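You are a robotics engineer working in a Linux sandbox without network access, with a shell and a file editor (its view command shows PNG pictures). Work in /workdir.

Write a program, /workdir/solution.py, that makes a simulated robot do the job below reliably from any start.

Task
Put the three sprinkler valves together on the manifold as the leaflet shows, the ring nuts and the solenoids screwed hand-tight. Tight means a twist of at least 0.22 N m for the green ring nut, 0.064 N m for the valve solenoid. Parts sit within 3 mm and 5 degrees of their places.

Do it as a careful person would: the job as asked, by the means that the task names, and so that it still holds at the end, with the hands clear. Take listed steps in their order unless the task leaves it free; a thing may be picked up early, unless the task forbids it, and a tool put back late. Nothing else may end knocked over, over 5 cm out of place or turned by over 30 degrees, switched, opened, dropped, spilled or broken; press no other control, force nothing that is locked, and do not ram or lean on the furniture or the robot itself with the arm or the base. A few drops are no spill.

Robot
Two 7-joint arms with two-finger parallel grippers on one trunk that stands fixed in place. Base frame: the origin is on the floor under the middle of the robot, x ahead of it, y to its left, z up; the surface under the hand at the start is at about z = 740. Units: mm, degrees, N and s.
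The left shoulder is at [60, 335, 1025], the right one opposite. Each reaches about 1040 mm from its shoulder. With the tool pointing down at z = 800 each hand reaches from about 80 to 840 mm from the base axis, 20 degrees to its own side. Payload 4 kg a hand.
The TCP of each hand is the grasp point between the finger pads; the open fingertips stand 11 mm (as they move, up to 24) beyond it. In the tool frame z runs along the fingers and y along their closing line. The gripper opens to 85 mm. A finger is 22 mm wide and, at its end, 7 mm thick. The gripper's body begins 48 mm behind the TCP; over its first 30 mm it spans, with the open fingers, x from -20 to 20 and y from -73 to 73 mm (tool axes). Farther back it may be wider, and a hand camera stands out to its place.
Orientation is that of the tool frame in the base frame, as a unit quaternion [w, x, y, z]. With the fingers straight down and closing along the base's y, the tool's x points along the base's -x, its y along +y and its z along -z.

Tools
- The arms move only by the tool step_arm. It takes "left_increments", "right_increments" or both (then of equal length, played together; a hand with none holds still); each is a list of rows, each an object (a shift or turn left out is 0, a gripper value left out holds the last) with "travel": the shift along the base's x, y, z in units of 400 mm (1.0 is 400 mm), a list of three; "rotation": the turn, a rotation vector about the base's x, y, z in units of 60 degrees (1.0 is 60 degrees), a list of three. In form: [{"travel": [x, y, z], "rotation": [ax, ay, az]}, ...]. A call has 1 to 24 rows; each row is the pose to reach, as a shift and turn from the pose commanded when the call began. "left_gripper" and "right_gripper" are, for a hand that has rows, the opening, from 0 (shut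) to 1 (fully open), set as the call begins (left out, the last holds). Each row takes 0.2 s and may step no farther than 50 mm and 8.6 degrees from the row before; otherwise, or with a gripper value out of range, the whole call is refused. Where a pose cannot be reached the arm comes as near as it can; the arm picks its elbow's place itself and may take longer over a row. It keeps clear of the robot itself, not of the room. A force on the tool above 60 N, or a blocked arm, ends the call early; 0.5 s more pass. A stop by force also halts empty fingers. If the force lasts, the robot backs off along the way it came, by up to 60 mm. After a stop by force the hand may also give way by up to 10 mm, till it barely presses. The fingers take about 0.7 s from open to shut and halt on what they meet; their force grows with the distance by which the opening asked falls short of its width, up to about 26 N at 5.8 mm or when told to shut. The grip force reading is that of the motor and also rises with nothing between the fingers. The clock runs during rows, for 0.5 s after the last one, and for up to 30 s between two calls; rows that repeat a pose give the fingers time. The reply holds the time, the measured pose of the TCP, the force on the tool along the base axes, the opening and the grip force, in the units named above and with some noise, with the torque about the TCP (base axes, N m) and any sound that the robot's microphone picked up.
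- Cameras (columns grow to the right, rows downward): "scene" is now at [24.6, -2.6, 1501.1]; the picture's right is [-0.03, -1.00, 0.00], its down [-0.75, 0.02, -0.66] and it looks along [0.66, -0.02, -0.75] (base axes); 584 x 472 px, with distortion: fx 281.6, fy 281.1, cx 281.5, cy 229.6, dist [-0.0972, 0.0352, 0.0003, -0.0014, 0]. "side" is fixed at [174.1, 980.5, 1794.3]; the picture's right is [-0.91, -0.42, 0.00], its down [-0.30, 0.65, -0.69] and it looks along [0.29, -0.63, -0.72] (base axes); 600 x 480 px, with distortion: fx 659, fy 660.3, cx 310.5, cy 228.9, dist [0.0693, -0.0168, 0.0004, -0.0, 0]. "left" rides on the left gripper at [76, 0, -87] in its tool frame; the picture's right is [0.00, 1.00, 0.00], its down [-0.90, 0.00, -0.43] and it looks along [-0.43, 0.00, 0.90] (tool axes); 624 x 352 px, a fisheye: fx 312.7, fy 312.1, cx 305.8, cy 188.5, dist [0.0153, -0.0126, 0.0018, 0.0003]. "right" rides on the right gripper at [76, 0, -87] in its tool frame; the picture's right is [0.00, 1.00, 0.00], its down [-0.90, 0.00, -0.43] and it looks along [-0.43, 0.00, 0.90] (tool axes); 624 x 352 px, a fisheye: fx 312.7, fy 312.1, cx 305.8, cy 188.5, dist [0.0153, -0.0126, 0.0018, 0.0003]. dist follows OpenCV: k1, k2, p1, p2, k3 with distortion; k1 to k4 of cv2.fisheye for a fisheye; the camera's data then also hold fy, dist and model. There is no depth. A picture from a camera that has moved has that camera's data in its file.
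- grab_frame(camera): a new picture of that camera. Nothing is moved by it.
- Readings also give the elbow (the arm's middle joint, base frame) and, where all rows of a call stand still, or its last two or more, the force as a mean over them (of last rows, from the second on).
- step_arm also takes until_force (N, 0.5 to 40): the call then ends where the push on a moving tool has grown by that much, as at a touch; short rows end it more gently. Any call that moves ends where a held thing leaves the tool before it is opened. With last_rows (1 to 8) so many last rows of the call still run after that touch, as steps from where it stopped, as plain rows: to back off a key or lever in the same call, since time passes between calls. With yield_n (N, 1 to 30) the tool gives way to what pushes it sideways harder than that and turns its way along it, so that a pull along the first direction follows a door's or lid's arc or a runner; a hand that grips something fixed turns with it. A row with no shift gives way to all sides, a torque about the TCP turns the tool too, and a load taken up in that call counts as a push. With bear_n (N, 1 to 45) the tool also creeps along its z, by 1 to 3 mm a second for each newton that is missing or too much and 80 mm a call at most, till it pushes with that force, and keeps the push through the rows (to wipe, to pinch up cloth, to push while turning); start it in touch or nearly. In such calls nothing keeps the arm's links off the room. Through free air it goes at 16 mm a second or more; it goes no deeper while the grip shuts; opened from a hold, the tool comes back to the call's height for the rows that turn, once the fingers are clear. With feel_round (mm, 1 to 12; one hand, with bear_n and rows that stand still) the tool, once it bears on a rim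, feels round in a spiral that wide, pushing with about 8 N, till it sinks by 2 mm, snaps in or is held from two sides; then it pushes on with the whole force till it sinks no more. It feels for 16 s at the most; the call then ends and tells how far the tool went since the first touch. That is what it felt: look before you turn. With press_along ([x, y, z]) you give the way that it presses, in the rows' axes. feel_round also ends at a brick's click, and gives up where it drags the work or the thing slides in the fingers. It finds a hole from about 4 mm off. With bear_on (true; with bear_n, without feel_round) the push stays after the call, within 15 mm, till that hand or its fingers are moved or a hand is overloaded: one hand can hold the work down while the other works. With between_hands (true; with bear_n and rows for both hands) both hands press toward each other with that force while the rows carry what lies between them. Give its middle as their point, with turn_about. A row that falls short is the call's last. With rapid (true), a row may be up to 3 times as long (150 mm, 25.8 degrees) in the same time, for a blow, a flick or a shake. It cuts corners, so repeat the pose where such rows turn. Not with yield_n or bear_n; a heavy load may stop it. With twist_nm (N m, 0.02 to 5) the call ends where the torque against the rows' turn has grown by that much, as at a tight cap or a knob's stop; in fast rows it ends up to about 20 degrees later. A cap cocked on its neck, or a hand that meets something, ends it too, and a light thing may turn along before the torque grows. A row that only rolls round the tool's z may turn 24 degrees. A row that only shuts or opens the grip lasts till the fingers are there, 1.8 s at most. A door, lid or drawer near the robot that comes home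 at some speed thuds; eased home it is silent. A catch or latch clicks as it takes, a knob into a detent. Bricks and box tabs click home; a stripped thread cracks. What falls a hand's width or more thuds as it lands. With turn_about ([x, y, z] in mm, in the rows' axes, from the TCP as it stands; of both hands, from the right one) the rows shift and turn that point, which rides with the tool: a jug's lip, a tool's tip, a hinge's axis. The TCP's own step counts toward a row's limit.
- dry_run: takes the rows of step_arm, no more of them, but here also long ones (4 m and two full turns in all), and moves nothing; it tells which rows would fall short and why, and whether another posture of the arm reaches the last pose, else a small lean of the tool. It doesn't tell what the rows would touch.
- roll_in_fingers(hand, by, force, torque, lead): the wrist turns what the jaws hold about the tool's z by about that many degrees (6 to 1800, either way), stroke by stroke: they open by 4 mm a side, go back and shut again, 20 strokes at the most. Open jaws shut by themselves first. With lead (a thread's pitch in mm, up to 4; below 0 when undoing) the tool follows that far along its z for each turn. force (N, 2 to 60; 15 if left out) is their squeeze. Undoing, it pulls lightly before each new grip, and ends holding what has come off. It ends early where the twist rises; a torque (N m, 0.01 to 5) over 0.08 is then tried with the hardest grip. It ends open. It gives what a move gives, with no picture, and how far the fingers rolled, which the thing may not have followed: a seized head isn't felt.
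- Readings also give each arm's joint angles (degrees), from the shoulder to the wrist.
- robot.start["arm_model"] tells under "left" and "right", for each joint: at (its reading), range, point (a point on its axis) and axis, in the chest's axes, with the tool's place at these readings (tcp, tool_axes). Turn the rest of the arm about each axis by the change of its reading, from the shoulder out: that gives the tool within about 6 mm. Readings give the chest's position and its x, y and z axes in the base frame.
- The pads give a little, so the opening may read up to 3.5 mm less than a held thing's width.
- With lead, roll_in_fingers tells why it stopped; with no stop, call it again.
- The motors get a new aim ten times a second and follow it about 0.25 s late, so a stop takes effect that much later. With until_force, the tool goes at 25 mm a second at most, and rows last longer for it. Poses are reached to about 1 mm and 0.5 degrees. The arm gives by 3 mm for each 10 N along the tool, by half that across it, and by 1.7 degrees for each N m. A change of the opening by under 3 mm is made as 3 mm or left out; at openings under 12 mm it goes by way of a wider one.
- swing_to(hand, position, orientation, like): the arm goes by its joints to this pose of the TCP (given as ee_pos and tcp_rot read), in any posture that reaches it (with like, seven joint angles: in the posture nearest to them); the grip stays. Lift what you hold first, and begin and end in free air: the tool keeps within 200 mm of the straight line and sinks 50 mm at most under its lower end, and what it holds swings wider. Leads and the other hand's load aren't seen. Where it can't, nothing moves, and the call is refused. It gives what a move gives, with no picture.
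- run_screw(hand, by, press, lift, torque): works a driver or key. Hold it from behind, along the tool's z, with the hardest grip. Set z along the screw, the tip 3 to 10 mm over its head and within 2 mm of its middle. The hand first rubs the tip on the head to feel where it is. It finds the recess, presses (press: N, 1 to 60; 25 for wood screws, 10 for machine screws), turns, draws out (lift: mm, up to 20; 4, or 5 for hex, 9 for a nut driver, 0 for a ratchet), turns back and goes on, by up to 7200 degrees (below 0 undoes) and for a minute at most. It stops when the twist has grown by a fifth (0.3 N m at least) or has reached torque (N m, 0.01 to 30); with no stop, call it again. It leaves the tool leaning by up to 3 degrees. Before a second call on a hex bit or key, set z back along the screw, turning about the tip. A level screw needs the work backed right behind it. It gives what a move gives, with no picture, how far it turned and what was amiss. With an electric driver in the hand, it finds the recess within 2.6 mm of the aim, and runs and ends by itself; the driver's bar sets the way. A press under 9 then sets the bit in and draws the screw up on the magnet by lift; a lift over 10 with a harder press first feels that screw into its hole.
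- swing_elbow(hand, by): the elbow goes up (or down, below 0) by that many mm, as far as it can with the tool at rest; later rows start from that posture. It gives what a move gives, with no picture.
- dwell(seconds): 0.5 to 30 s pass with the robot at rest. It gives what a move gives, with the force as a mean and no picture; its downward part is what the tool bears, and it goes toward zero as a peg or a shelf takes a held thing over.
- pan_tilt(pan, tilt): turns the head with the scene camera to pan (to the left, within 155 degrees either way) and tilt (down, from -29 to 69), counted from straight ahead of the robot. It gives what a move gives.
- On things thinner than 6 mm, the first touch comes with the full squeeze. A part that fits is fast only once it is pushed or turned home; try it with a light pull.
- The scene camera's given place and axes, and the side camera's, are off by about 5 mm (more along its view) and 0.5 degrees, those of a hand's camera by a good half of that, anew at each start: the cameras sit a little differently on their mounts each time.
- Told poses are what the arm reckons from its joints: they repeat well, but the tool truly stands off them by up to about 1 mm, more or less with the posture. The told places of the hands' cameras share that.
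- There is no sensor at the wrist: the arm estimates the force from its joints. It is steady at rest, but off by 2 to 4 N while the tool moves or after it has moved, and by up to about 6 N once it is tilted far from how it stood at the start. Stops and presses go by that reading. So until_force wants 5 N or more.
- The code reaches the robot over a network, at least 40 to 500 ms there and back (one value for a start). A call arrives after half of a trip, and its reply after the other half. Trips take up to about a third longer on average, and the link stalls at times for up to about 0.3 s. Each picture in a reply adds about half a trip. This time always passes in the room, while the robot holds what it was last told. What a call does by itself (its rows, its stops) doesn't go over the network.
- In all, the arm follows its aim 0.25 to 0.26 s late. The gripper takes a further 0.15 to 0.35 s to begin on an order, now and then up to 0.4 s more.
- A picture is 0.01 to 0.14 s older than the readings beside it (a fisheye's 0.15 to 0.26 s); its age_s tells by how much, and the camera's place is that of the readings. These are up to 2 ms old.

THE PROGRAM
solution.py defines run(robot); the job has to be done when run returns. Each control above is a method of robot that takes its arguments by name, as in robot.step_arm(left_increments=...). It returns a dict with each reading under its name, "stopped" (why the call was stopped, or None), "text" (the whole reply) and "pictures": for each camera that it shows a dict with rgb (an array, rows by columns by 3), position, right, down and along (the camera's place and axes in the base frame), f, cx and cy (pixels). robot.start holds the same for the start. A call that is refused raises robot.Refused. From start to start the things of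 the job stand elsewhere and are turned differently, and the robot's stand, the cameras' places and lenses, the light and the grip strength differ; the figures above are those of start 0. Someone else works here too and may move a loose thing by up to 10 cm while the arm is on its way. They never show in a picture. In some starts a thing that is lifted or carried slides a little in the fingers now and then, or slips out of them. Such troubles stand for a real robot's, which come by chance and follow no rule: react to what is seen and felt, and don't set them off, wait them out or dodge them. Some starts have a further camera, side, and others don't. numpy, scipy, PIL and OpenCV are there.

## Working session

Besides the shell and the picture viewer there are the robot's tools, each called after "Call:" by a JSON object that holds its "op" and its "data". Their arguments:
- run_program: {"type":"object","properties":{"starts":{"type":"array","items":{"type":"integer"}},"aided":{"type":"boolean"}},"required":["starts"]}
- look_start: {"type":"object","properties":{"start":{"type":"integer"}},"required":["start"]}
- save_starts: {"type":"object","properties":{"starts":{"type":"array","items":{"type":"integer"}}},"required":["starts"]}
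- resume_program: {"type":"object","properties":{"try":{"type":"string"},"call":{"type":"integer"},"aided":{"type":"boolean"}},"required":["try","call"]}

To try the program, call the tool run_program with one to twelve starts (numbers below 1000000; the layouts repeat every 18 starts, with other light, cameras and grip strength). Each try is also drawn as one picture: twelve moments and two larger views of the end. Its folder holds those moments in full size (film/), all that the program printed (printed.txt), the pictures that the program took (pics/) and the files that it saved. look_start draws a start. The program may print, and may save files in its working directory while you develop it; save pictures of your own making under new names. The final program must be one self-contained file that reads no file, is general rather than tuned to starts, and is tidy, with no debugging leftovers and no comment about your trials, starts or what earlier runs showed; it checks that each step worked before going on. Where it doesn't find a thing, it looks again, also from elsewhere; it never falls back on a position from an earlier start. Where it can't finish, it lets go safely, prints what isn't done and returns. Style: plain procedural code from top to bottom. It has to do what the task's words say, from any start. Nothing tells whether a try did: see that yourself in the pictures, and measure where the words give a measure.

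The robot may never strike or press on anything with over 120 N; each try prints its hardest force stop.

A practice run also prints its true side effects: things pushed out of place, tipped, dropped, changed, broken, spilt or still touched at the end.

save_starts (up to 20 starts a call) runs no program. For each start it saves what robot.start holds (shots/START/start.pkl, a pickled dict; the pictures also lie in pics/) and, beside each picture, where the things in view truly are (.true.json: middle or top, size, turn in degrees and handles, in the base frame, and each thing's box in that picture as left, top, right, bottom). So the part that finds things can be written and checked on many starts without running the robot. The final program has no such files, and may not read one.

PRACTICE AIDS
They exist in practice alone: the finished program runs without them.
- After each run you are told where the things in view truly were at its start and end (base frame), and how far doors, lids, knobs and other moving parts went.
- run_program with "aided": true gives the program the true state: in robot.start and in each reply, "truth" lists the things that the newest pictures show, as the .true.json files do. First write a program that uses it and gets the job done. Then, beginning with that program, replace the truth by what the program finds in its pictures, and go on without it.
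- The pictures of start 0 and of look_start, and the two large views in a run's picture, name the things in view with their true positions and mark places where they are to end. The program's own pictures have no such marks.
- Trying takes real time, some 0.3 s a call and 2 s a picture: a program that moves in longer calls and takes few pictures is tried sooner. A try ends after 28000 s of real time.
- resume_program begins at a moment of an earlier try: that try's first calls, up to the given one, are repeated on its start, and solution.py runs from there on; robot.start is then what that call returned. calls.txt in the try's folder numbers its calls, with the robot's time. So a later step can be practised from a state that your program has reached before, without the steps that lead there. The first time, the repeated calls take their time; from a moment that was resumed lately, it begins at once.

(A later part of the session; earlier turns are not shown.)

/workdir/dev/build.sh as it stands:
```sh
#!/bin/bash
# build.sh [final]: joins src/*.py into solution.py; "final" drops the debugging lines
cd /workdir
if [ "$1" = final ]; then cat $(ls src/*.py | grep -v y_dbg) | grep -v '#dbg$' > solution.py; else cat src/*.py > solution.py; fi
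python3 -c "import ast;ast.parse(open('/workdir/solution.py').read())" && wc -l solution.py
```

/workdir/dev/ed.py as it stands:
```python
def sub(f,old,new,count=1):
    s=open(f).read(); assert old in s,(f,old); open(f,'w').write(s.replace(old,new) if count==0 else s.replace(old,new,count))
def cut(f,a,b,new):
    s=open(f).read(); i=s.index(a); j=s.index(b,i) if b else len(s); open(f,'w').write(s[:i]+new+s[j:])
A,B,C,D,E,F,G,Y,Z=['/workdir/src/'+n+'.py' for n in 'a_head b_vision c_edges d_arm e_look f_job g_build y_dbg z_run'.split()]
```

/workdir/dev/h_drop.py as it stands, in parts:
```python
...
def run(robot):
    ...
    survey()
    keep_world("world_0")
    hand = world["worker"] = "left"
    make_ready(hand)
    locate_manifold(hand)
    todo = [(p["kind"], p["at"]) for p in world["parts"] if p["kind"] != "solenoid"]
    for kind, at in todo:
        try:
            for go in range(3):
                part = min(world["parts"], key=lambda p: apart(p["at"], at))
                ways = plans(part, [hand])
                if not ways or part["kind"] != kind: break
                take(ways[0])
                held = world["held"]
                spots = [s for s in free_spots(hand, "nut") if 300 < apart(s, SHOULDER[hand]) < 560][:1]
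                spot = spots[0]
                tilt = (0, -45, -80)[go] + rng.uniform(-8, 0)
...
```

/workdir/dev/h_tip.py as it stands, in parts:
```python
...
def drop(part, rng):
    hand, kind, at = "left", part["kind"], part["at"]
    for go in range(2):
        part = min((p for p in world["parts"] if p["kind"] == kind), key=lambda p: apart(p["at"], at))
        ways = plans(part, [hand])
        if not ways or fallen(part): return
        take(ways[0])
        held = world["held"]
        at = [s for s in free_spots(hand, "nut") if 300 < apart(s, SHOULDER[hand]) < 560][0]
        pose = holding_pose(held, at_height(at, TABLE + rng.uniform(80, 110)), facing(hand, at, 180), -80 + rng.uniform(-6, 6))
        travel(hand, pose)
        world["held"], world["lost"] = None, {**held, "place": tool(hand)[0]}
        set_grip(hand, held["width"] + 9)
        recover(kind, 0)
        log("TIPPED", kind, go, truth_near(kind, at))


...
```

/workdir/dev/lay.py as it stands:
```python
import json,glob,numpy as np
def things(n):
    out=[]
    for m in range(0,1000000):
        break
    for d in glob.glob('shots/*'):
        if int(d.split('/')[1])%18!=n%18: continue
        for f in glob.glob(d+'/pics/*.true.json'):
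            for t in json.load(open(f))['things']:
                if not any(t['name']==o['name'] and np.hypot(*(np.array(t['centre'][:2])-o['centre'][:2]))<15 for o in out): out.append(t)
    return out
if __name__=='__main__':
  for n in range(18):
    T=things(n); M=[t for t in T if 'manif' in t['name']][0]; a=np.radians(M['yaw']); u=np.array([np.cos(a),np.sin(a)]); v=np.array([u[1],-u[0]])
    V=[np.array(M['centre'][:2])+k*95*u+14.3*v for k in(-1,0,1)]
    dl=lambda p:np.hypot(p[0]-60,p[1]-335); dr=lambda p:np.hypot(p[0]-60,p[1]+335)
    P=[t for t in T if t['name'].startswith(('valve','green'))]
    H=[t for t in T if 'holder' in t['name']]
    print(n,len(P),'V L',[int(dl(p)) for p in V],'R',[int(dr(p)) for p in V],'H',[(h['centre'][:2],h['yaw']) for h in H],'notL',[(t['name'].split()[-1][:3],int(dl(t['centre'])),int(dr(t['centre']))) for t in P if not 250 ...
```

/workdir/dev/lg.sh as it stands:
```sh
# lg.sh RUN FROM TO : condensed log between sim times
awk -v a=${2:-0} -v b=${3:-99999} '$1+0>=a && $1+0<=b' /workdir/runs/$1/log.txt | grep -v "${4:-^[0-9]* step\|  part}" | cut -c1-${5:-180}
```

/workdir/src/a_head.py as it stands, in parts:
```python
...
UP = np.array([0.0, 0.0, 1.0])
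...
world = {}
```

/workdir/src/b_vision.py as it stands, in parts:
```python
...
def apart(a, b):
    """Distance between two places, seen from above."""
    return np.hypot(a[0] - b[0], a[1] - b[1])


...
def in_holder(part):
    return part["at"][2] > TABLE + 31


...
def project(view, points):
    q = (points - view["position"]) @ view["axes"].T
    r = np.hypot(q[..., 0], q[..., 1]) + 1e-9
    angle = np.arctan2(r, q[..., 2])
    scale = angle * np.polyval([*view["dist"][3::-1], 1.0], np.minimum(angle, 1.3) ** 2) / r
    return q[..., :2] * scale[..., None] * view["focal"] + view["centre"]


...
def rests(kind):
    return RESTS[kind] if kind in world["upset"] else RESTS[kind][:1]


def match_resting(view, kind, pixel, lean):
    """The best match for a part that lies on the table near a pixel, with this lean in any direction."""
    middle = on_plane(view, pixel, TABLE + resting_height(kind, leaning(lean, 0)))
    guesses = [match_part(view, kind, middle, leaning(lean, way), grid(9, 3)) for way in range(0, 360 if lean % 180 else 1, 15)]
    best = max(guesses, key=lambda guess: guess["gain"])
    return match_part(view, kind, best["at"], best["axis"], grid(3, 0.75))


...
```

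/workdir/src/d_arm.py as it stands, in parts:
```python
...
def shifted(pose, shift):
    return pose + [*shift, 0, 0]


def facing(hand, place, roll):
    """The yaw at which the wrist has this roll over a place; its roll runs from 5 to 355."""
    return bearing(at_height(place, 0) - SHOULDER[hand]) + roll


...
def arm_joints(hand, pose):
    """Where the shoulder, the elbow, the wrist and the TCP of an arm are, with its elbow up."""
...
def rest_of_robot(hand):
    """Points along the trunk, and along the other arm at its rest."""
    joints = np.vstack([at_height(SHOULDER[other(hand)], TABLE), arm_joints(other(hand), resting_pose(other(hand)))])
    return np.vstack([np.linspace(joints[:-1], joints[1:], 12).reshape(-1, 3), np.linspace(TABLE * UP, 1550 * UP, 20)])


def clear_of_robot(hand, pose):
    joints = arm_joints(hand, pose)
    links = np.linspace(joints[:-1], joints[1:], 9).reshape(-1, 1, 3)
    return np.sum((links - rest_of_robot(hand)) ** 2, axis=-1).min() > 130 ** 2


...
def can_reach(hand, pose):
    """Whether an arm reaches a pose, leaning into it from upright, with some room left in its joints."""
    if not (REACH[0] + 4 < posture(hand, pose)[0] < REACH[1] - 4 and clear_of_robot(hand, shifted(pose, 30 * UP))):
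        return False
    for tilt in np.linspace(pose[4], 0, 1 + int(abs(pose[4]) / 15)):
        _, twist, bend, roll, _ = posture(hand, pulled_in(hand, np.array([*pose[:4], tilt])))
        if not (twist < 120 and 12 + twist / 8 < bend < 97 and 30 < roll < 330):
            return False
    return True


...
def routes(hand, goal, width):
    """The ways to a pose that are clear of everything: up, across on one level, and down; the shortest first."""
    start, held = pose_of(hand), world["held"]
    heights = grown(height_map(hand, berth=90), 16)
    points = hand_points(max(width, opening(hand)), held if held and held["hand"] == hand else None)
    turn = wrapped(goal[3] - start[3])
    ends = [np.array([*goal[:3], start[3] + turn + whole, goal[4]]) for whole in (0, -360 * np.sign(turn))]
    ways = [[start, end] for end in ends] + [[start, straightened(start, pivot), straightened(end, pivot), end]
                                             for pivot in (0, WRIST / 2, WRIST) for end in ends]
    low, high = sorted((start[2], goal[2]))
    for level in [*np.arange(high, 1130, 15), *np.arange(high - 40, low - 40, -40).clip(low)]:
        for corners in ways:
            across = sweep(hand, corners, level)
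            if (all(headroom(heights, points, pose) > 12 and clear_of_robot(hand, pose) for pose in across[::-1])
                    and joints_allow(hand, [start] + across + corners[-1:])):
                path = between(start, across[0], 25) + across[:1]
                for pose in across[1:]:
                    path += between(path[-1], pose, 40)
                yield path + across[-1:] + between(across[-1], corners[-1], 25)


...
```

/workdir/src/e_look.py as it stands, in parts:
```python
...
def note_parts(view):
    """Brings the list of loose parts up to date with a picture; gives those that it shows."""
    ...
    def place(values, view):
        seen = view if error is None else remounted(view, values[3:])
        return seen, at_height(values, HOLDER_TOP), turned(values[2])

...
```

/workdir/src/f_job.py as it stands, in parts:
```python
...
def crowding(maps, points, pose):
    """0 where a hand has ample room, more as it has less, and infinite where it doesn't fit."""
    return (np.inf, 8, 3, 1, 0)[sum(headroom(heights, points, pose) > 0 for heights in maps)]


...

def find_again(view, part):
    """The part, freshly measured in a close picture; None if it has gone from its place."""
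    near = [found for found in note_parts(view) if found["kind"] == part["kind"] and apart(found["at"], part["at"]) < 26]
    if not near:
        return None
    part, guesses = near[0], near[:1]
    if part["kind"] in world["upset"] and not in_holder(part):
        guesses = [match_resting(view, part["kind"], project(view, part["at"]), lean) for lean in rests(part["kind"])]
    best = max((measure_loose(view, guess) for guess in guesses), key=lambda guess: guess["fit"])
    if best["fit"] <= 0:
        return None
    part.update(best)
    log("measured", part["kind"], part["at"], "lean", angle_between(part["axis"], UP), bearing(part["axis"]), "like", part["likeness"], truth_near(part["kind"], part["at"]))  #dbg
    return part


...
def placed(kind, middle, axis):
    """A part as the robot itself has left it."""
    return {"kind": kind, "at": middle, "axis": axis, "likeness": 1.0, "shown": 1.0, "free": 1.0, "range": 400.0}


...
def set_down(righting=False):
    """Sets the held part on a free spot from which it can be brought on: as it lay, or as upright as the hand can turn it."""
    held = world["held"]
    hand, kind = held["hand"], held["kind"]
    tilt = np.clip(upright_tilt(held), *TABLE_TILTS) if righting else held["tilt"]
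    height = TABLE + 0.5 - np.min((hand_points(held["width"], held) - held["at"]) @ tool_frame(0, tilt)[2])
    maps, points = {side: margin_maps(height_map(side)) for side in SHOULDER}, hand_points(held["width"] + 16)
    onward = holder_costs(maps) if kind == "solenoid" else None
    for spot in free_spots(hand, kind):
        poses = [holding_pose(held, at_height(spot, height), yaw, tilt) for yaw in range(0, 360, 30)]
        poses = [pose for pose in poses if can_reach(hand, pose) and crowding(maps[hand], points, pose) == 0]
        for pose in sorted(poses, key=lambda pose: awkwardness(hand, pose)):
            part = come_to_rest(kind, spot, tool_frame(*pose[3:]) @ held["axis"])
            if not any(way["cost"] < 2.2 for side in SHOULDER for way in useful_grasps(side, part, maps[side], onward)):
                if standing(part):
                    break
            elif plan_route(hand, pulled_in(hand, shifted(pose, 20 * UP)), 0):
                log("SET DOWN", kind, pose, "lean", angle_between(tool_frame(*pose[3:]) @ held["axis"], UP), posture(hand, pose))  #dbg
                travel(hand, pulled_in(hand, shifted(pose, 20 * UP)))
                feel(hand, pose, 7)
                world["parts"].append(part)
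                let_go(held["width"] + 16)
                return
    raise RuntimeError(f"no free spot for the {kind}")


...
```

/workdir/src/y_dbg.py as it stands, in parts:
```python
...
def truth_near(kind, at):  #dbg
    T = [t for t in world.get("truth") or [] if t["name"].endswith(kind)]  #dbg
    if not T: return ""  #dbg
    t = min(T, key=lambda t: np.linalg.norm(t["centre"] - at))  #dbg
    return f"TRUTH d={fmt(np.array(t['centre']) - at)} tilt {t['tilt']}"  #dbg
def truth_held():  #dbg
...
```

```bash
cd /workdir; for r in 74 76 78 82 80; do echo == $r; grep -E "=====|TROUBLE|TIPPED|HARNESS|SET DOWN|UNTANGLE" runs/024_start$r/log.txt | sed -e 's/TRUTH d=//' -e 's/(.*//' -e 's/===== build/=/' -e 's/SET DOWN \([a-z]*\) \[.*\] lean/down \1/' | cut -c1-70 | uniq -c -f1 | awk '{c=$1; $1=""; printf "%s%s; ", $0, (c>1?" x" c:"")}' | cut -c1-2300; echo; done
```

```text
== 74
 107 HARNESS no clear way for the left hand;  112 down diaphragm 0.00;  142 HARNESS no clear way for the left hand;  146 down diaphragm 0.00;  201 TIPPED spring 25 [ 8. 58. 9.] tilt 90;  248 TIPPED spring 45 [-29. 110. 9.] tilt 90;  304 TIPPED bonnet 45 [-48. 52. 18.] tilt 114;  336 HARNESS the bonnet slipped out of the fingers;  380 HARNESS no clear way for the left hand;  436 TIPPED nut 4 [ 1. -10. 30.] tilt 90;  436 = diaphragm 0;  492 = diaphragm 1;  538 = diaphragm 2;  578 = spring 0;  684 TROUBLE the spring does not go into its place;  684 = spring 0;  686 down spring 0.00;  719 down spring 2.98;  782 = spring 1;  821 = spring 2;  847 down spring 90.00;  882 down spring 0.00;  887 TROUBLE the spring slipped out of the fingers;  887 = spring 2;  914 down spring 0.00;  966 = bonnet 0;  1007 = bonnet 1;  1074 down bonnet 0.00;  1144 = bonnet 2;  1168 down bonnet 18.95;  1225 = nut 0;  1254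 down nut 0.00;  1328 = nut 1;  1365 down nut 2.84;  1431 down nut 85.12;  1466 down nut 2.93;  1522 = nut 2;  1548 down nut 0.00; 

== 76
 96 HARNESS no clear way for the left hand;  100 down diaphragm 0.00;  128 HARNESS no clear way for the left hand;  133 down diaphragm 0.00;  162 HARNESS the fingers missed the spring;  211 TIPPED spring 45 [-52. 70. 9.] tilt 90;  264 TIPPED bonnet 4 [-9. -5. 18.] tilt 113;  316 TIPPED bonnet 45 [-10. 23. 16.] tilt 180;  369 TIPPED nut 45 x2;  419 = diaphragm 0;  461 = diaphragm 1;  498 = diaphragm 2;  536 = spring 0;  583 = spring 1;  644 down spring 0.00;  706 = spring 2;  727 down spring 0.00;  782 = bonnet 0;  820 = bonnet 1;  844 down bonnet 19.15;  862 TROUBLE no clear way for the left hand;  862 = bonnet 1;  875 UNTANGLE left [ 417.4 -85.3 1020.3 -149.8 -62.1] [ 85.3 44.7;  925 = bonnet 2;  999 down bonnet 84.89;  1030 down bonnet 18.72;  1098 = nut 0;  1127 down nut 0.00;  1200 = nut 1;  1225 down nut 84.83;  1270 down nut 0.00;  1305 down nut 85.13;  1352 down nut 0.00;  1386 down nut 84.85;  1432 down nut 0.00;  1466 down nut 84.88;  1512 down nut 0.00;  1527 TROUBLE the nut could not be brought to hand;  1527 = nut 1;  1552 down nut 85.09;  1600 down nut 0.00;  1634 down nut 84.87;  1680 down nut 0.00;  1714 down nut 84.93;  1760 down nut 0.00;  1796 down nut 85.25;  1838 down nut 0.00;  1850 TROUBLE the nut could not be brought to hand;  1850 = nut 1;  1897 = nut 2;  1923 down nut 85.23;  1973 down nut 90.00;  2006 down nut 0.00;  2059 down nut 84.78;  2110 down nut 90.00;  2143 down nut 0.00;  2196 down nut 85.17;  2249 down nut 3.00;  2264 TROUBLE the nut could not be brought to hand;  2264 = nut 2;  2304 down nut 84.89;  2359 down nut 3.01;  2410 down nut 85.21;  2464 down nut 3.19;  2517 down nut 85.24;  2565 down nut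 90.00 x2;  2635 down nut 3.01;  2650 TROUBLE the nut could not be brought to hand;  2650 = nut 2;  2690 down nut 85.07;  2746 down nut 2.99;  2797 down nut 84.95;  2845 down nut 90.00 x2;  2915 down nut 3.11;  2968 down nut 84.98;  3016 down nut 90.00;  3027 TROUBLE the nut could not be brought to hand;  3027 = nut 2;  3052 down nut 0.00;  3105 down nut 85.09;  3160 down nut 2.91;  3211 down nut 85.01;  3260 down nut 90.00;  3292 down nut 2.74;  3345 down nut 84.69;  3398 down nut 2.83;  3412 TROUBLE the nut could not be brought to hand;  3412 = nut 2;  3453 down nut 84.94;  3508 down nut 2.84;  3559 down nut 85.06;  3614 down nut

== 78
 104 HARNESS no clear way for the left hand;  108 down diaphragm 0.00;  138 HARNESS no clear way for the left hand;  142 down diaphragm 0.00;  196 TIPPED spring 25 [-28. 40. 9.] tilt 90;  248 TIPPED bonnet 4 [-8. -9. 18.] tilt 114;  295 TIPPED bonnet 45 [-4. 63. 18.] tilt 114;  340 TIPPED nut 25 [ 15. -18. 29.] tilt 90;  384 TIPPED nut 45 [ 6. 1. 30.] tilt 90;  384 = diaphragm 0;  445 = diaphragm 1;  488 = diaphragm 2;  528 = spring 0;  569 = spring 1;  609 = spring 2;  632 down spring 0.00;  684 = bonnet 0;  723 = bonnet 1;  778 TROUBLE no room for the fingers at the bonnet;  778 = bonnet 1;  806 down bonnet 114.00;  851 down bonnet 18.74;  912 = bonnet 2;  918 TROUBLE no room for the fingers at the bonnet;  918 = bonnet 2;  945 TROUBLE no room for the fingers at the bonnet;  945 = bonnet 2;  971 TROUBLE no room for the fingers at the bonnet;  971 = bonnet 2;  1012 down bonnet 0.00;  1060 down bonnet 114.00;  1108 down bonnet 19.13;  1186 = nut 0;  1232 = nut 1;  1257 down nut 90.00;  1268 TROUBLE no clear way for the left hand;  1268 = nut 1;  1277 UNTANGLE left [ 424.6 -200.2 876.8 -150. -42.2] [ 88.8 65.5;  1277 TROUBLE no clear way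 for the left hand;  1277 = nut 1;  1281 UNTANGLE left [ 424.5 -200.2 876.6 -150. -42.2] [ 88.8 65.6;  1281 TROUBLE no clear way for the left hand;  1281 = nut 1;  1285 UNTANGLE left [ 424.5 -200.2 876.6 -150. -42.2] [ 88.8 65.6;  1285 TROUBLE no clear way for the left hand;  1285 = nut 1;  1290 UNTANGLE left [ 424.5 -200.2 876.6 -150. -42.2] [ 88.8 65.6;  1290 TROUBLE no clear way for the left hand;  1290 = nut 1;  1294 UNTANGLE left [ 424.5 -200.2 876.6 -150. -42.2] [ 88.8 65.6;  1294 TROUBLE no clear way for the left hand;  1294 = nut 1;  1298 UNTANGLE left [ 424.5 -200.2 876.6 -150. -42.2] [ 88.8 65.6;  1298 TROUBLE no clear way for the left hand;  1298 = nut 1;  1303 UNTANGLE left [ 424.5 -200.2 876.6 -150. -42.2] [ 88.8 65.6;  1303 TROUBLE no clear way for the left hand;  1303 = nut 1;  1307 UNTANGLE left [ 424.6 -200.2 876.6 -150. -42.2] [ 88.8 65.6;  1307 TROUBLE no clear way for the left hand;  1307 = nut 1;  1311 UNTANGLE left [ 424.5 -200.2 876.6 -150. -42.2] [ 88.8 65.6;  1311 TROUBLE no clear way for the left hand;  1311 = nut 1;  1316 UNTANGLE left [ 424.5 -200.2 876.6 -150. -42.2] [ 88.8 65.6;  1316 TROUBLE no cle

== 82
 101 HARNESS no clear way for the left hand;  105 down diaphragm 0.00;  136 HARNESS the fingers missed the diaphragm;  185 TIPPED spring 4 [-7. 18. 9.] tilt 180;  239 TIPPED spring 4 [-8. -8. 9.] tilt 90;  291 UNTANGLE left [ 383.2 -511. 1019.6 89.7 -68.5] [ 44.2 63.1 -4;  295 HARNESS no clear way for the left hand;  343 TIPPED bonnet 4 [-15. -4. 18.] tilt 114;  401 TIPPED nut 45 [-31. -23. 9.] tilt 180;  457 TIPPED nut 25 [-19. -34. 9.] tilt 0;  457 = diaphragm 0;  508 = diaphragm 1;  547 = diaphragm 2;  584 = spring 0;  628 = spring 1;  704 = spring 2;  728 down spring 0.00;  787 = bonnet 0;  854 down bonnet 0.00;  928 = bonnet 1;  954 down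 bonnet 114.00;  1000 down bonnet 18.76;  1058 = bonnet 2;  1134 down bonnet 0.00;  1160 TROUBLE no clear way for the left hand;  1160 = bonnet 2;  1226 = nut 0;  1247 down nut 84.80;  1263 TROUBLE no clear way for the left hand;  1263 = nut 0;  1274 UNTANGLE left [ 441.8 -156.9 938.3 -150.1 -61.9] [ 95.5 66.;  1274 TROUBLE no clear way for the left hand;  1274 = nut 0;  1278 UNTANGLE left [ 441.8 -156.7 937.9 -150. -62. ] [ 95.5 66.;  1278 TROUBLE no clear way for the left hand;  1278 = nut 0;  1282 UNTANGLE left [ 441.7 -156.7 937.9 -150. -62. ] [ 95.5 66.;  1282 TROUBLE no clear way for the left hand;  1282 = nut 0;  1286 UNTANGLE left [ 441.7 -156.7 937.9 -150. -62. ] [ 95.5 66.;  1286 TROUBLE no clear way for the left hand;  1286 = nut 0;  1290 UNTANGLE left [ 441.7 -156.7 937.9 -150. -62. ] [ 95.5 66.;  1290 TROUBLE no clear way for the left hand;  1290 = nut 0;  1294 UNTANGLE left [ 441.7 -156.7 937.9 -150. -62. ] [ 95.5 66.;  1294 TROUBLE no clear way for the left hand;  1294 = nut 0;  1298 UNTANGLE left [ 441.8 -156.7 937.9 -150. -62. ] [ 95.5 66.;  1298 TROUBLE no clear way for the left hand;  1298 = nut 0;  1302 UNTANGLE left [ 441.8 -156.7 937.9 -150. -62. ] [ 95.5 66.;  1302 TROUBLE no clear way for the left hand;  1302 = nut 0;  1306 UNTANGLE left [ 441.8 -156.7 937.9 -150. -62. ] [ 95.5 66.;  1306 TROUBLE no clear way for the left hand;  1306 = nut 0;  1310 UNTANGLE left [ 441.8 -156.7 937.9 -150. -62. ] [ 95.5 66.;  1310 TROUBLE no clear way for the left hand;  1310 = nut 0;  1314 UNTANGLE left [ 441.7 -156.7 937.9 -150. -62. ] [ 95.5 66.;  1314 TROUBLE no clear way for the left hand;  1314 = nut 0;  1318 U

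== 80
 113 HARNESS no clear way for the left hand;  118 down diaphragm 0.00;  147 HARNESS no clear way for the left hand;  152 down diaphragm 0.00;  214 TIPPED spring 45 [-98. 37. 9.] tilt 90;  268 TIPPED spring 25 [-39. 66. 9.] tilt 90;  326 TIPPED bonnet 45 [40. -2. 16.] tilt 0;  372 TIPPED bonnet 4 [-6. 3. 18.] tilt 114;  432 TIPPED nut 25 [-12. -7. 30.] tilt 90;  432 = diaphragm 0;  477 = diaphragm 1;  518 = diaphragm 2;  539 down diaphragm 0.00;  542 TROUBLE the diaphragm slipped out of the fingers;  542 = diaphragm 2;  593 = spring 0;  641 = spring 1;  668 down spring 0.00;  727 = spring 2;  754 down spring 0.00;  813 = bonnet 0;  857 = bonnet 1;  931 down bonnet 0.00;  1006 = bonnet 2;  1040 down bonnet 114.00;  1089 down bonnet 18.76;  1133 TROUBLE the bonnet slipped out of the fingers;  1133 = bonnet 2;  1182 = nut 0;  1216 down nut 0.00;  1298 = nut 1;  1332 down nut 0.00;  1410 = nut 2;  1438 down nut 0.00; 
```

```bash
cd /workdir; bash dev/lg.sh 024_start76 1200 1340 '^[0-9]* step\|  part\|VIEW' 170; echo; grep -n "" runs/024_start78/log.txt | awk -F'[: ]' '$2>=1257 && $2<=1278' | grep -v "  part" | cut -c1-250 | head -24; echo;  bash dev/lg.sh 024_start82 1247 1275 '  part\|VIEW' 250 | head -20
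```

```text
1200 manifold {at: [515.7 151.8   0. ], yaw: 273.00, fit: 0.79}
1200 on valve 0 bonnet [513.6 244.6 816.5] [ 2.84 -2.16  0.  ] share 0.62
1200 on valve 1 bonnet [514.5 149.4 816.5] [-1.24 -2.43  0.  ] share 0.75
1200 on valve 2 bonnet [516.7  54.6 816.5] [-4.01 -2.41  0.  ] share 0.82
1200 ===== build nut 1
1200 CHOICE nut [452.9 632.6 749. ] left [443.  632.6 764.1   0.   33. ] True 20.57
1211   guess nut [455.4 634.  749. ] lean 0.00 share 0.34 fit 365.82
1211   guess nut [450.1 630.4 769. ] lean 90.00 share 0.19 fit -1.93
1211   guess nut [454.6 634.4 749. ] lean 180.00 share 0.51 fit 593.72
1211 measured nut [454.6 634.4 749. ] lean 180.00 -4.59 like 0.82 
1211 GRASP nut left [446.1 639.3 764.1 330.   33. ] True cost 20.91 opening 78.40
1225 SET DOWN nut [447.9 658.1 778.4 120.  -62. ] lean 84.83 (621.84, 45.72, 90.31, 33.35, 1154.44)
1236 elbow left [  68.9  747.1 1079.2] 1169.73
1247 CHOICE nut [456. 644. 769.] left [459.6 637.8 780.  120.   33. ] True 20.91
1252   guess nut [456.1 662.2 749. ] lean 0.00 share 0.21 fit 25.78
1252   guess nut [463.3 646.  769. ] lean 90.00 share 0.49 fit 442.17
1252   guess nut [462.  645.7 749. ] lean 180.00 share 0.16 fit 12.06
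1252 measured nut [463.3 646.  769. ] lean 90.00 120.92 like 0.87 
1252 GRASP nut left [459.7 652.2 780.  -59.1  33. ] True cost 21.06 opening 78.40
1270 SET DOWN nut [465.8 638.4 760.2 330.  -57.1] lean 0.00 (661.30, 37.00, 96.94, 325.96, 1124.61)
1275 elbow left [ 479.   286.2 1018. ] 1140.85
1285 CHOICE nut [456. 644. 749.] left [456.  644.  763.7 285.    0. ] True 0.35
1290   guess nut [456.  643.4 749. ] lean 0.00 share 0.37 fit 360.54
1290   guess nut [457.5 658.9 769. ] lean 90.00 share 0.23 fit -5.03
1290   guess nut [456.5 643.3 749. ] lean 180.00 share 0.45 fit 567.14
1290 measured nut [456.5 643.3 749. ] lean 180.00 0.85 like 0.84 
1290 GRASP nut left [448.  648.2 764.1 330.   33. ] True cost 20.66 opening 78.40
1305 SET DOWN nut [447.9 658.1 778.1 120.  -62. ] lean 85.13 (621.90, 45.72, 90.30, 33.35, 1154.26)
1315 elbow left [  43.9  751.1 1031. ] 1168.35
1327 CHOICE nut [456. 644. 769.] left [459.6 637.8 780.  120.   33. ] True 20.91
1332   guess nut [451.1 658.6 749. ] lean 0.00 share 0.22 fit 26.59
1332   guess nut [456.8 642.4 769. ] lean 90.00 share 0.48 fit 447.91
1332   guess nut [454.4 641.7 749. ] lean 180.00 share 0.19 fit 13.64
1332 measured nut [456.8 642.4 769. ] lean 90.00 120.28 like 0.88 
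1332 GRASP nut left [453.1 648.6 780.  -59.7  33. ] True cost 21.05 opening 78.40

748:1257 step left 6 {} [ 501.1 -195.4  809.1 -178.8  -42.5] w 58.40 F [ 0.7  0.  -1.7]  
749:1257 SET DOWN nut [ 424.4 -200.4  780.1  210.   -42.5] lean 90.00 (665.85, 42.38, 76.33, 300.85, 1168.83)
750:1261 step left 10 {} [ 424.4 -200.3  800.8 -150.   -42.2] w 58.40 F [-1.2  0.2 -1. ]  
751:1265 step left 17 {until_force: 7} [ 424.9 -200.5  779.4 -150.   -42.2] w 58.40 F [0.  0.6 1.3] stopped in row 15 (left hand): the force on the tool changed by as much as was asked; the commanded pose now lies on the row's line, as far along as t
752:1267 step left 4 {left_gripper: 0.88} [ 424.8 -200.6  779.4 -150.   -42.2] w 74.40 F [-0.2  0.9  0.4]  
753:1268 step left 6 {} [ 424.  -200.7  809.6 -150.   -42.2] w 74.40 F [ 0.3  1.4 -3.1]  
754:1268 CHOICE nut [ 432. -196.  769.] left [ 438.2 -192.4  780.  -150.    33. ] True 20.81
755:1268 TROUBLE no clear way for the left hand
756:1268 ===== build nut 1
757:1272 step left 4 {left_gripper: 1.00} [ 424.  -200.6  809.5 -150.   -42.2] w 85.20 F [ 0.2  1.4 -2.9]  
758:1274 step left 7 {} [ 424.4 -200.9  850.  -150.   -42.2] w 85.20 F [ 0.   0.1 -0.9]  
759:1277 step left 24 {} [ 424.6 -200.2  876.8 -150.   -42.2] w 85.20 F [-0.3  0.7 -2.8]  left hand out of reach, approached as far as the arm can: row 4 (row 4: the arm would meet the other arm; short by 4.0 mm and 0.0 degrees)
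760:1277 UNTANGLE left [ 424.6 -200.2  876.8 -150.   -42.2] [ 88.8  65.5  43.1  52.    3.6  75.  -96.9]
761:1277 CHOICE nut [492.8 -95.2 769. ] left [486.6 -98.8 780.   30.   33. ] True 21.21
762:1277 TROUBLE no clear way for the left hand
763:1277 ===== build nut 1

1247 step left 6 {} [ 444.1 -156.9  794.5   59.8   33.2] w 58.80 F [ 0.   0.9 -1.3]  
1247 SET DOWN nut [ 442.  -156.1  778.3  210.   -62. ] lean 84.80 (652.24, 58.23, 83.43, 313.48, 1130.03)
1253 step left 22 {} [ 442.9 -155.5  798.1 -174.8  -45.9] w 58.80 F [0.6 0.4 0.5]  
1256 step left 8 {} [ 441.6 -156.3  797.7 -150.1  -62.2] w 58.80 F [ 0.   1.5 -0.7]  
1259 step left 17 {until_force: 7} [ 442.  -157.   778.5 -150.   -62. ] w 58.80 F [1.6 2.5 1.2] stopped in row 15 (left hand): the force on the tool changed by as much as was asked; the commanded pose now lies on the row's line, as far along as the t
1261 step left 4 {left_gripper: 0.88} [ 442.  -157.1  778.5 -150.   -62. ] w 74.80 F [1.7 2.4 0.4]  
1263 step left 6 {} [ 441.8 -156.2  808.1 -150.   -62. ] w 74.80 F [ 2.2  1.5 -0.9]  
1263 CHOICE nut [ 364.4 -327.7  749. ] right [ 364.4 -327.7  763.7  180.     0. ] False 13.00
1263 TROUBLE no clear way for the left hand
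1263 ===== build nut 0
1268 step left 4 {left_gripper: 1.00} [ 441.8 -156.2  808.  -150.   -62. ] w 85.30 F [ 2.2  1.5 -0.9]  
1270 step left 7 {} [ 442.1 -156.4  848.8 -150.   -62. ] w 85.30 F [ 2.2  1.  -0.1]  
1274 step left 24 {} [ 441.8 -156.9  938.3 -150.1  -61.9] w 85.30 F [1.  1.7 0.2]  left hand out of reach, approached as far as the arm can: row 12 (row 12: the arm would meet the other arm; short by 4.0 mm and 0.0 degrees)
1274 UNTANGLE left [ 441.8 -156.9  938.3 -150.1  -61.9] [  95.5   66.    47.6   60.    19.4   74.9 -104.1]
1274 CHOICE nut [ 364.4 -327.7  749. ] right [ 364.4 -327.7  763.7  180.     0. ] False 13.00
1274 TROUBLE no clear way for the left hand
1274 ===== build nut 0
```

```bash
cd /workdir; bash dev/lg.sh 024_start74 578 720 '^[0-9]* step\|  part\|VIEW' 150 | head -60; echo;  bash dev/lg.sh 024_start78 723 810 '^[0-9]* step\|  part\|VIEW' 150
```

```text
578 on valve 2 diaphragm [531.  187.6 800. ] [ 0.56 -0.1   0.  ] share 0.65
578 presence diaphragm 0.84
578 ===== build spring 0
578 CHOICE spring [445.8 704.9 748.5] left [449.1 692.6 768.1 105.   33. ] True 20.87
588 elbow left [ 159.   659.8 1267.2] 1326.74
590   guess spring [450.8 705.7 749. ] lean 0.00 share 0.55 fit 38.21
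590   guess spring [452.5 707.2 748.5] lean 90.00 share 1.00 fit 34.54
590 measured spring [450.8 705.7 749. ] lean 0.00 0.00 like 0.46 TRUTH d=[0.2  0.29 0.  ] tilt 90
590 GRASP spring left [450.8 705.7 772.4 165.    0. ] True cost 0.26 opening 37.10
614 held spring shift 0.00 TRUTH in tool d=[-0.41  0.03 -0.2 ] tilt 90
614 on valve 0 diaphragm [520.   -2.8 800. ] [-7.82 -0.51  0.  ] share 0.71
621 manifold {at: [525.1  92.7   0. ], yaw: 87.71, fit: 0.78}
621 on valve 0 diaphragm [520.9  -3.6 800. ] [-0.37 -1.43  0.  ] share 0.43
621 on valve 1 diaphragm [524.4  92.6 800. ] [-0.67 -0.16  0.  ] share 0.55
621 on valve 2 diaphragm [526.3 190.6 800. ] [-2.6  2.9  0. ] share 0.42
626 held spring shift -5.60 TRUTH in tool d=[-0.96 -0.26  5.8 ] tilt 89
626 on valve 0 diaphragm [520.3  -2.6 800. ] [-0.65 -1.09  0.  ] share 0.62
634 lowered [520.3  -2.6 808. ] short 19.60 lateral [ 0.17 -0.02]
638 held spring shift 0.00 TRUTH in tool d=[ 0.2  -0.42  0.2 ] tilt 90
638 on valve 0 diaphragm [520.3  -2.9 800. ] [-0.01 -0.29  0.  ] share 0.59
646 lowered [521.4  -2.9 808. ] short 14.20 lateral [-0.74 -0.22]
651 held spring shift -5.60 TRUTH in tool d=[-0.14  0.62  5.7 ] tilt 90
651 on valve 0 diaphragm [520.5  -2.8 800. ] [0.13 0.11 0.  ] share 0.60
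658 lowered [519.4  -2.8 808. ] short 19.70 lateral [ 0.15 -0.74]
663 held spring shift 0.00 TRUTH in tool d=[-0.63  0.32  0.8 ] tilt 90
663 on valve 0 diaphragm [520.9  -2.6 800. ] [0.44 0.19 0.  ] share 0.62
671 lowered [520.9  -1.5 808. ] short 13.90 lateral [0.19 0.18]
675 held spring shift -5.20 TRUTH in tool d=[-0.67 -0.07  6.21] tilt 90
675 on valve 0 diaphragm [520.9  -2.2 800. ] [-0.02  0.35  0.  ] share 0.53
683 lowered [520.9  -3.3 808. ] short 19.00 lateral [ 0.73 -0.17]
684 TROUBLE the spring does not go into its place
684 ===== build spring 0
686 SET DOWN spring [ 360.4 -124.2  768.   150.     0.3] lean 0.00 (552.53, 0.17, 46.48, 206.63, 1294.70)
699 CHOICE spring [ 360. -124.  749.] left [ 360.  -124.   772.4  150.     0. ] True 0.01
704   guess spring [ 360.6 -124.6  749. ] lean 0.00 share 0.41 fit 33.90
704   guess spring [ 358.4 -123.1  748.5] lean 90.00 share 1.00 fit 86.74
704 measured spring [ 358.4 -123.1  748.5] lean 90.00 70.00 like 1.28 TRUTH d=[ 1.64 -0.91  0.5 ] tilt 90
704 GRASP spring left [ 361.5 -114.4  768.4 -110.    25. ] True cost 21.05 opening 37.10
719 SET DOWN spring [576.  351.8 761.4  90.  -62. ] lean 2.98 (603.64, 50.73, 83.81, 32.36, 1155.46)

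723 on valve 0 bonnet [600.7 149.2 816.5] [ 0.31 -0.06  0.  ] share 0.75
723 presence bonnet 0.81
723 ===== build bonnet 1
723 CHOICE bonnet [740.9 -62.4 756.5] right [737.2 -63.3 776.8 195.  -12. ] False 14.53
769 holder [392.3 297.3  85.7  -0.2  -1.8   1.3  -0.1  -0.3   1. ] 1.00
778   guess bonnet [736.4 -58.7 756.5] lean 0.00 share 0.29 fit 81.03
778   guess bonnet [739.8 -62.3 758.1] lean 114.00 share 0.72 fit 172.21
778   guess bonnet [742.4 -58.1 756.5] lean 180.00 share 0.29 fit 44.05
778 measured bonnet [739.8 -62.3 758.1] lean 114.00 -79.48 like 0.70 TRUTH d=[ 0.23  1.35 -0.13] tilt 114
778 TROUBLE no room for the fingers at the bonnet
778 ===== build bonnet 1
784 CHOICE bonnet [376.6  -5.1 758.1] right [376.3  -4.8 775.2 -45.   33. ] True 21.72
790   guess bonnet [380.4 -12.6 756.5] lean 0.00 share 0.30 fit 121.39
790   guess bonnet [376.2 -13.8 758.1] lean 114.00 share 0.70 fit 268.97
790   guess bonnet [377.6 -10.5 756.5] lean 180.00 share 0.33 fit 75.72
790 measured bonnet [376.2 -13.8 758.1] lean 114.00 -148.82 like 1.16 TRUTH d=[-0.21  0.82 -0.13] tilt 114
790 GRASP bonnet right [383.2  -9.6 776.1 211.2   0. ] False cost 33.36 opening 65.00
806 SET DOWN bonnet [439.2  24.2 776.7 210.   -0.3] lean 114.00 (524.48, 0.09, 43.05, 166.45, 1314.66)
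```

```bash
cd /workdir; python3 - <<'EOF'
exec(open('/workdir/dev/ed.py').read())
sub(D,'''def clear_of_robot(hand, pose):
    joints = arm_joints(hand, pose)
    links = np.linspace(joints[:-1], joints[1:], 9).reshape(-1, 1, 3)
    return np.sum((links - rest_of_robot(hand)) ** 2, axis=-1).min() > 130 ** 2
''','''def elbow_room(hand, pose):
    """How much nearer an arm in this pose could come to the rest of the robot."""
    joints = arm_joints(hand, pose)
    links = np.linspace(joints[:-1], joints[1:], 9).reshape(-1, 1, 3)
    return np.sqrt(np.sum((links - rest_of_robot(hand)) ** 2, axis=-1).min()) - 130
''')
sub(D,'and clear_of_robot(hand, shifted(pose, 30 * UP))):','and elbow_room(hand, shifted(pose, 30 * UP)) > 0):')
sub(D,'''    low, high = sorted((start[2], goal[2]))
''','''    (low, high), least = sorted((start[2], goal[2])), min(0, elbow_room(hand, start) - 45)
''')
sub(D,'> 12 and clear_of_robot(hand, pose) for pose','> 12 and elbow_room(hand, pose) > least for pose')
sub(F,'''if can_reach(hand, pose) and crowding(maps[hand], points, pose) == 0]''','''if can_reach(hand, pose) and elbow_room(hand, shifted(pose, 100 * UP)) > 30
                 and crowding(maps[hand], points, pose) == 0]''')
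cut(F,'def find_again(view, part):','    best = max((measure_loose','''def find_again(view, known):
    """A part, freshly measured in a close picture; None if it has gone from its place."""
    near = [found for found in note_parts(view) if found["kind"] == known["kind"] and apart(found["at"], known["at"]) < 26]
    if not near:
        return None
    part, guesses = near[0], near[:1]
    if part["kind"] in world["upset"] and not in_holder(part):
        guesses = [match_resting(view, part["kind"], project(view, part["at"]), lean) for lean in rests(part["kind"])]
    if part["kind"] == "nut":
        rims = [{**guess, "axis": end * guess["axis"]} for guess in guesses for end in (1, -1) if abs(guess["axis"][2]) < 0.1]
        guesses = [guess for guess in guesses if abs(guess["axis"][2]) > 0.1]
        guesses += [rim for rim in rims if "placed" not in known or rim["axis"] @ known["axis"] > -0.5]
''')
sub(F,'"free": 1.0, "range": 400.0}','"free": 1.0, "range": 400.0, "placed": True}')
H='/workdir/dev/h_tip.py'
sub(H,'for go in range(2):','for go in range(3):')
sub(H,'rng.uniform(80, 110)), facing(hand, at, 180), -80 + rng.uniform(-6, 6))','rng.uniform(80, 130)), facing(hand, at, 180), -45 + rng.uniform(-8, 0))')
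EOF
grep -n clear_of_robot src/*.py dev/*.py | cut -c1-120; bash dev/build.sh; cat dev/fakeall.sh; time bash dev/fakeall.sh "range(0,3)" "range(9,12)" 2>&1 | tail -12 | cut -c1-200
```

```text
dev/sol_021.py:587:def clear_of_robot(hand, pose):
dev/sol_021.py:603:    if not (REACH[0] + 4 < posture(hand, pose)[0] < REACH[1] - 4 and clear_of_robot(hand, shifted(pos
dev/sol_021.py:818:            if (all(headroom(heights, points, pose) > 12 and clear_of_robot(hand, pose) for pose in a
1665 solution.py
cd /workdir; export OMP_NUM_THREADS=1
(timeout 570 python3 dev/fake.py "${1:-range(0,9)}" > /tmp/f1.txt 2>&1 &  timeout 570 python3 dev/fake.py "${2:-range(9,18)}" > /tmp/f2.txt 2>&1; wait); cat /tmp/f1.txt /tmp/f2.txt | grep -v '^trouble\|^built .5, 5, 5' | uniq | cut -c1-260 | head -70
    ~~~~~~~^^
  File "sol", line 1036, in survey
KeyError: 'free'

During handling of the above exception, another exception occurred:

Traceback (most recent call last):
  File "/workdir/dev/fake.py", line 70, in <module>
    try: run(fk)
         ~~~^^^^
  File "sol", line 1656, in run
  File "sol", line 1635, in persist
real	0m1.670s
user	0m2.464s
sys	0m0.259s
```

```bash
cd /workdir; cat dev/fake.py
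```

```text
# kinematic stand-in for the robot: checks the planning on all layouts
exec(open('/workdir/dev/off.py').read())
import lay, traceback
VERB=len(sys.argv)>2
H=pickle.load(open('/workdir/dev/holders.pkl','rb'))
class Fake:
    def __init__(s,start):
        s.r={k:v for k,v in start.items() if k!='pictures'}; s.start=s.r; s.roll={}; s.rows=0
        world['reply']=s.r
        for h in SHOULDER: s.roll[h]=posture(h,pose_of(h))[3]; s.upd(h)
    def upd(s,h):
        p=posture(h,pose_of(h)); s.roll[h]+=wrapped(p[3]-s.roll[h])
        s.r[h+'_joint angles']=[0]*6+[(s.roll[h]-180)*(-1 if h=='left' else 1)]; s.r[h+'_elbow']=[0,0,p[4]]
        if not (3<s.roll[h]<357 and p[0]>250 and p[0]<725 and p[2]<120): s.bad=(h,np.round(pose_of(h)),np.round(p),round(s.roll[h]))
    def dry_run(s,**k): return {'text':'ok'}
    def swing_elbow(s,**k): return s.r
    def step_arm(s,**k):
        h='left' if 'left_increments' in k else 'right'; p,f=tool(h); s.bad=None; rows=k[h+'_increments']; assert 0<len(rows)<=24
        lt,lr=np.zeros(3),Rotation.identity()
        for row in rows:
            t=400*np.array(row['travel']); R=Rotation.from_rotvec(60*np.array(row['rotation']),degrees=True)
            assert np.linalg.norm(t-lt)<=50 and np.degrees((R*lr.inv()).magnitude())<=8.6,('row too long',np.linalg.norm(t-lt),np.degrees((R*lr.inv()).magnitude()))
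            lt,lr=t,R
            s.r[h+'_ee_pos']=p+t; s.r[h+'_tcp_rot']=np.roll(Rotation.from_matrix(R.as_matrix()@f).as_quat(),1); s.upd(h)
        if s.bad: print('   LIMIT',s.bad)
        s.r['clock']+=0.2*len(rows)+0.7; s.r['stopped']=None; s.r['text']=''
        if h+'_gripper' in k: s.r[h+'_grip_width']=max(85*k[h+'_gripper'],s.w if k[h+'_gripper']==0 else 0)
        if 'until_force' in k and world['held']: s.r[h+'_ee_pos']=s.r[h+'_ee_pos']+8*UP
        if 'twist_nm' in k: s.r['stopped']='torque'
        return s.r
    def roll_in_fingers(s,hand,**k):
        p=pose_of(hand); s.r[hand+'_tcp_rot']=np.roll(Rotation.from_matrix(tool_frame(facing(hand,p,30),0)).as_quat(),1); s.roll[hand]=30; s.upd(hand); s.r[hand+'_grip_width']+=8; s.r['clock']+=50; return s.r
def log(*a):
    if VERB and a[0]!='step' or a[0] in('TROUBLE',): print(*[fmt(x) for x in a])
    if a[0]=='GRASP': fk.width=a[-1]; stat.append(a[1][:3]+a[2][0].upper()+('' if a[4] else '*')+(f'{a[3][4]:.0f}' if a[3][4] else '')+(f'[{a[6]%12:.0f}]' if a[6]>0 and a[6]%12>4.5 else ''))
    if a[0]=='holder way': stat.append(f'H{a[5][3]:.0f}')
def keep_world(n): pass
def look(h): return {}
def note_parts(v): return []
def measure_held(v,d): pass
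def presence(*a): return 1.0
def measure_holder(v,e=None): return np.zeros(6)
def find_fixture(views,name,*a): return dict(world[name],fit=1)
def find_again(v,part): return part
def measure_on_valve(v,valve,kind,w): return valve_place(valve,SEAT[kind]+length(kind)/2)
def note_table(views,covered):
    if 'room' in world: return
    x0=min(world['holder']['at'][0]-50,min(p['at'][0] for p in world['parts'])-25); P=map_places(); m=world['manifold']['at']
    world['top']=(P[...,0]>x0)&(P[...,0]<x0+720)&(P[...,1]>-450)&(P[...,1]<950); room=np.full(MAP_SIZE,TABLE,np.float32)
    lx=max(max([p['at'][0] for p in world['parts'] if abs(p['at'][1]-m[1])<220],default=0)+55,m[0]+190)
    L=(P[...,0]>lx)&(abs(P[...,1]-m[1])<190); room[L]=(TABLE+np.minimum(275,15+2.2*(P[...,0]-lx)))[L]
    room[(P[...,0]>x0+736)|(P[...,1]<-510)]=2000; world['room']=room
_plans=plans
def plans(p,h):
    w=_plans(p,h)
    if len(h)==1 and w: fk.w=w[0]['width']
    return w
_survey=survey
def survey():
    if 'manifold' not in world:
        world['holder'],world['manifold']=[dict(d) for d in H[N]]
        M=[t for t in lay.things(N) if 'manif' in t['name']][0]; m=world['manifold']; at=at_height(M['centre'],0)-14.3*heading(M['yaw']+90); world['holder']['at']=world['holder']['at']+0.7*(at-m['at']); m.update(at=at,yaw=M['yaw'])
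        for t in lay.things(N):
            kind=t['name'].split()[-1]
            if kind in STACK: world['parts'].append({'kind':kind,'at':np.array(t['centre']),'axis':heading(t['yaw']+rng.choice([90,-90])) if kind=='solenoid' else UP,'likeness':1,'range':400,'shown':1})
    _survey()
for N in eval(sys.argv[1]):
    rng=np.random.default_rng(N); stat=[]; t0=time.time()
    fk=Fake(pickle.load(open(f'/workdir/shots/{N%18}/start.pkl','rb'))); N%=18
    try: run(fk)
    except Exception: traceback.print_exc(limit=-3)
    print(N,'sim',round(fk.r['clock']),'cpu',round(time.time()-t0),' '.join(stat),flush=True)
```

```bash
cd /workdir; sed -i "s/'likeness':1,'range':400,'shown':1})/'likeness':1,'range':400,'shown':1,'free':1})/" dev/fake.py; time bash dev/fakeall.sh "range(0,4)" "range(9,13)" 2>&1 | tail -22 | cut -c1-200
```

```text
Traceback (most recent call last):
  File "sol", line 1547, in build
  File "sol", line 1450, in fetch
  File "sol", line 1382, in set_down
RuntimeError: no free spot for the solenoid

During handling of the above exception, another exception occurred:

Traceback (most recent call last):
  File "/workdir/dev/fake.py", line 70, in <module>
    try: run(fk)
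         ~~~^^^^
  File "sol", line 1658, in run
  File "sol", line 1635, in persist
AttributeError: 'Fake' object has no attribute 'Refused'
3 sim 316 cpu 87 diaL sprL bonL nutL solL*[8]
Traceback (most recent call last):
  File "sol", line 1547, in build
  File "sol", line 1450, in fetch
  File "sol", line 1382, in set_down
RuntimeError: no free spot for the solenoid

real	5m25.780s
user	10m33.748s
sys	0m1.171s
```

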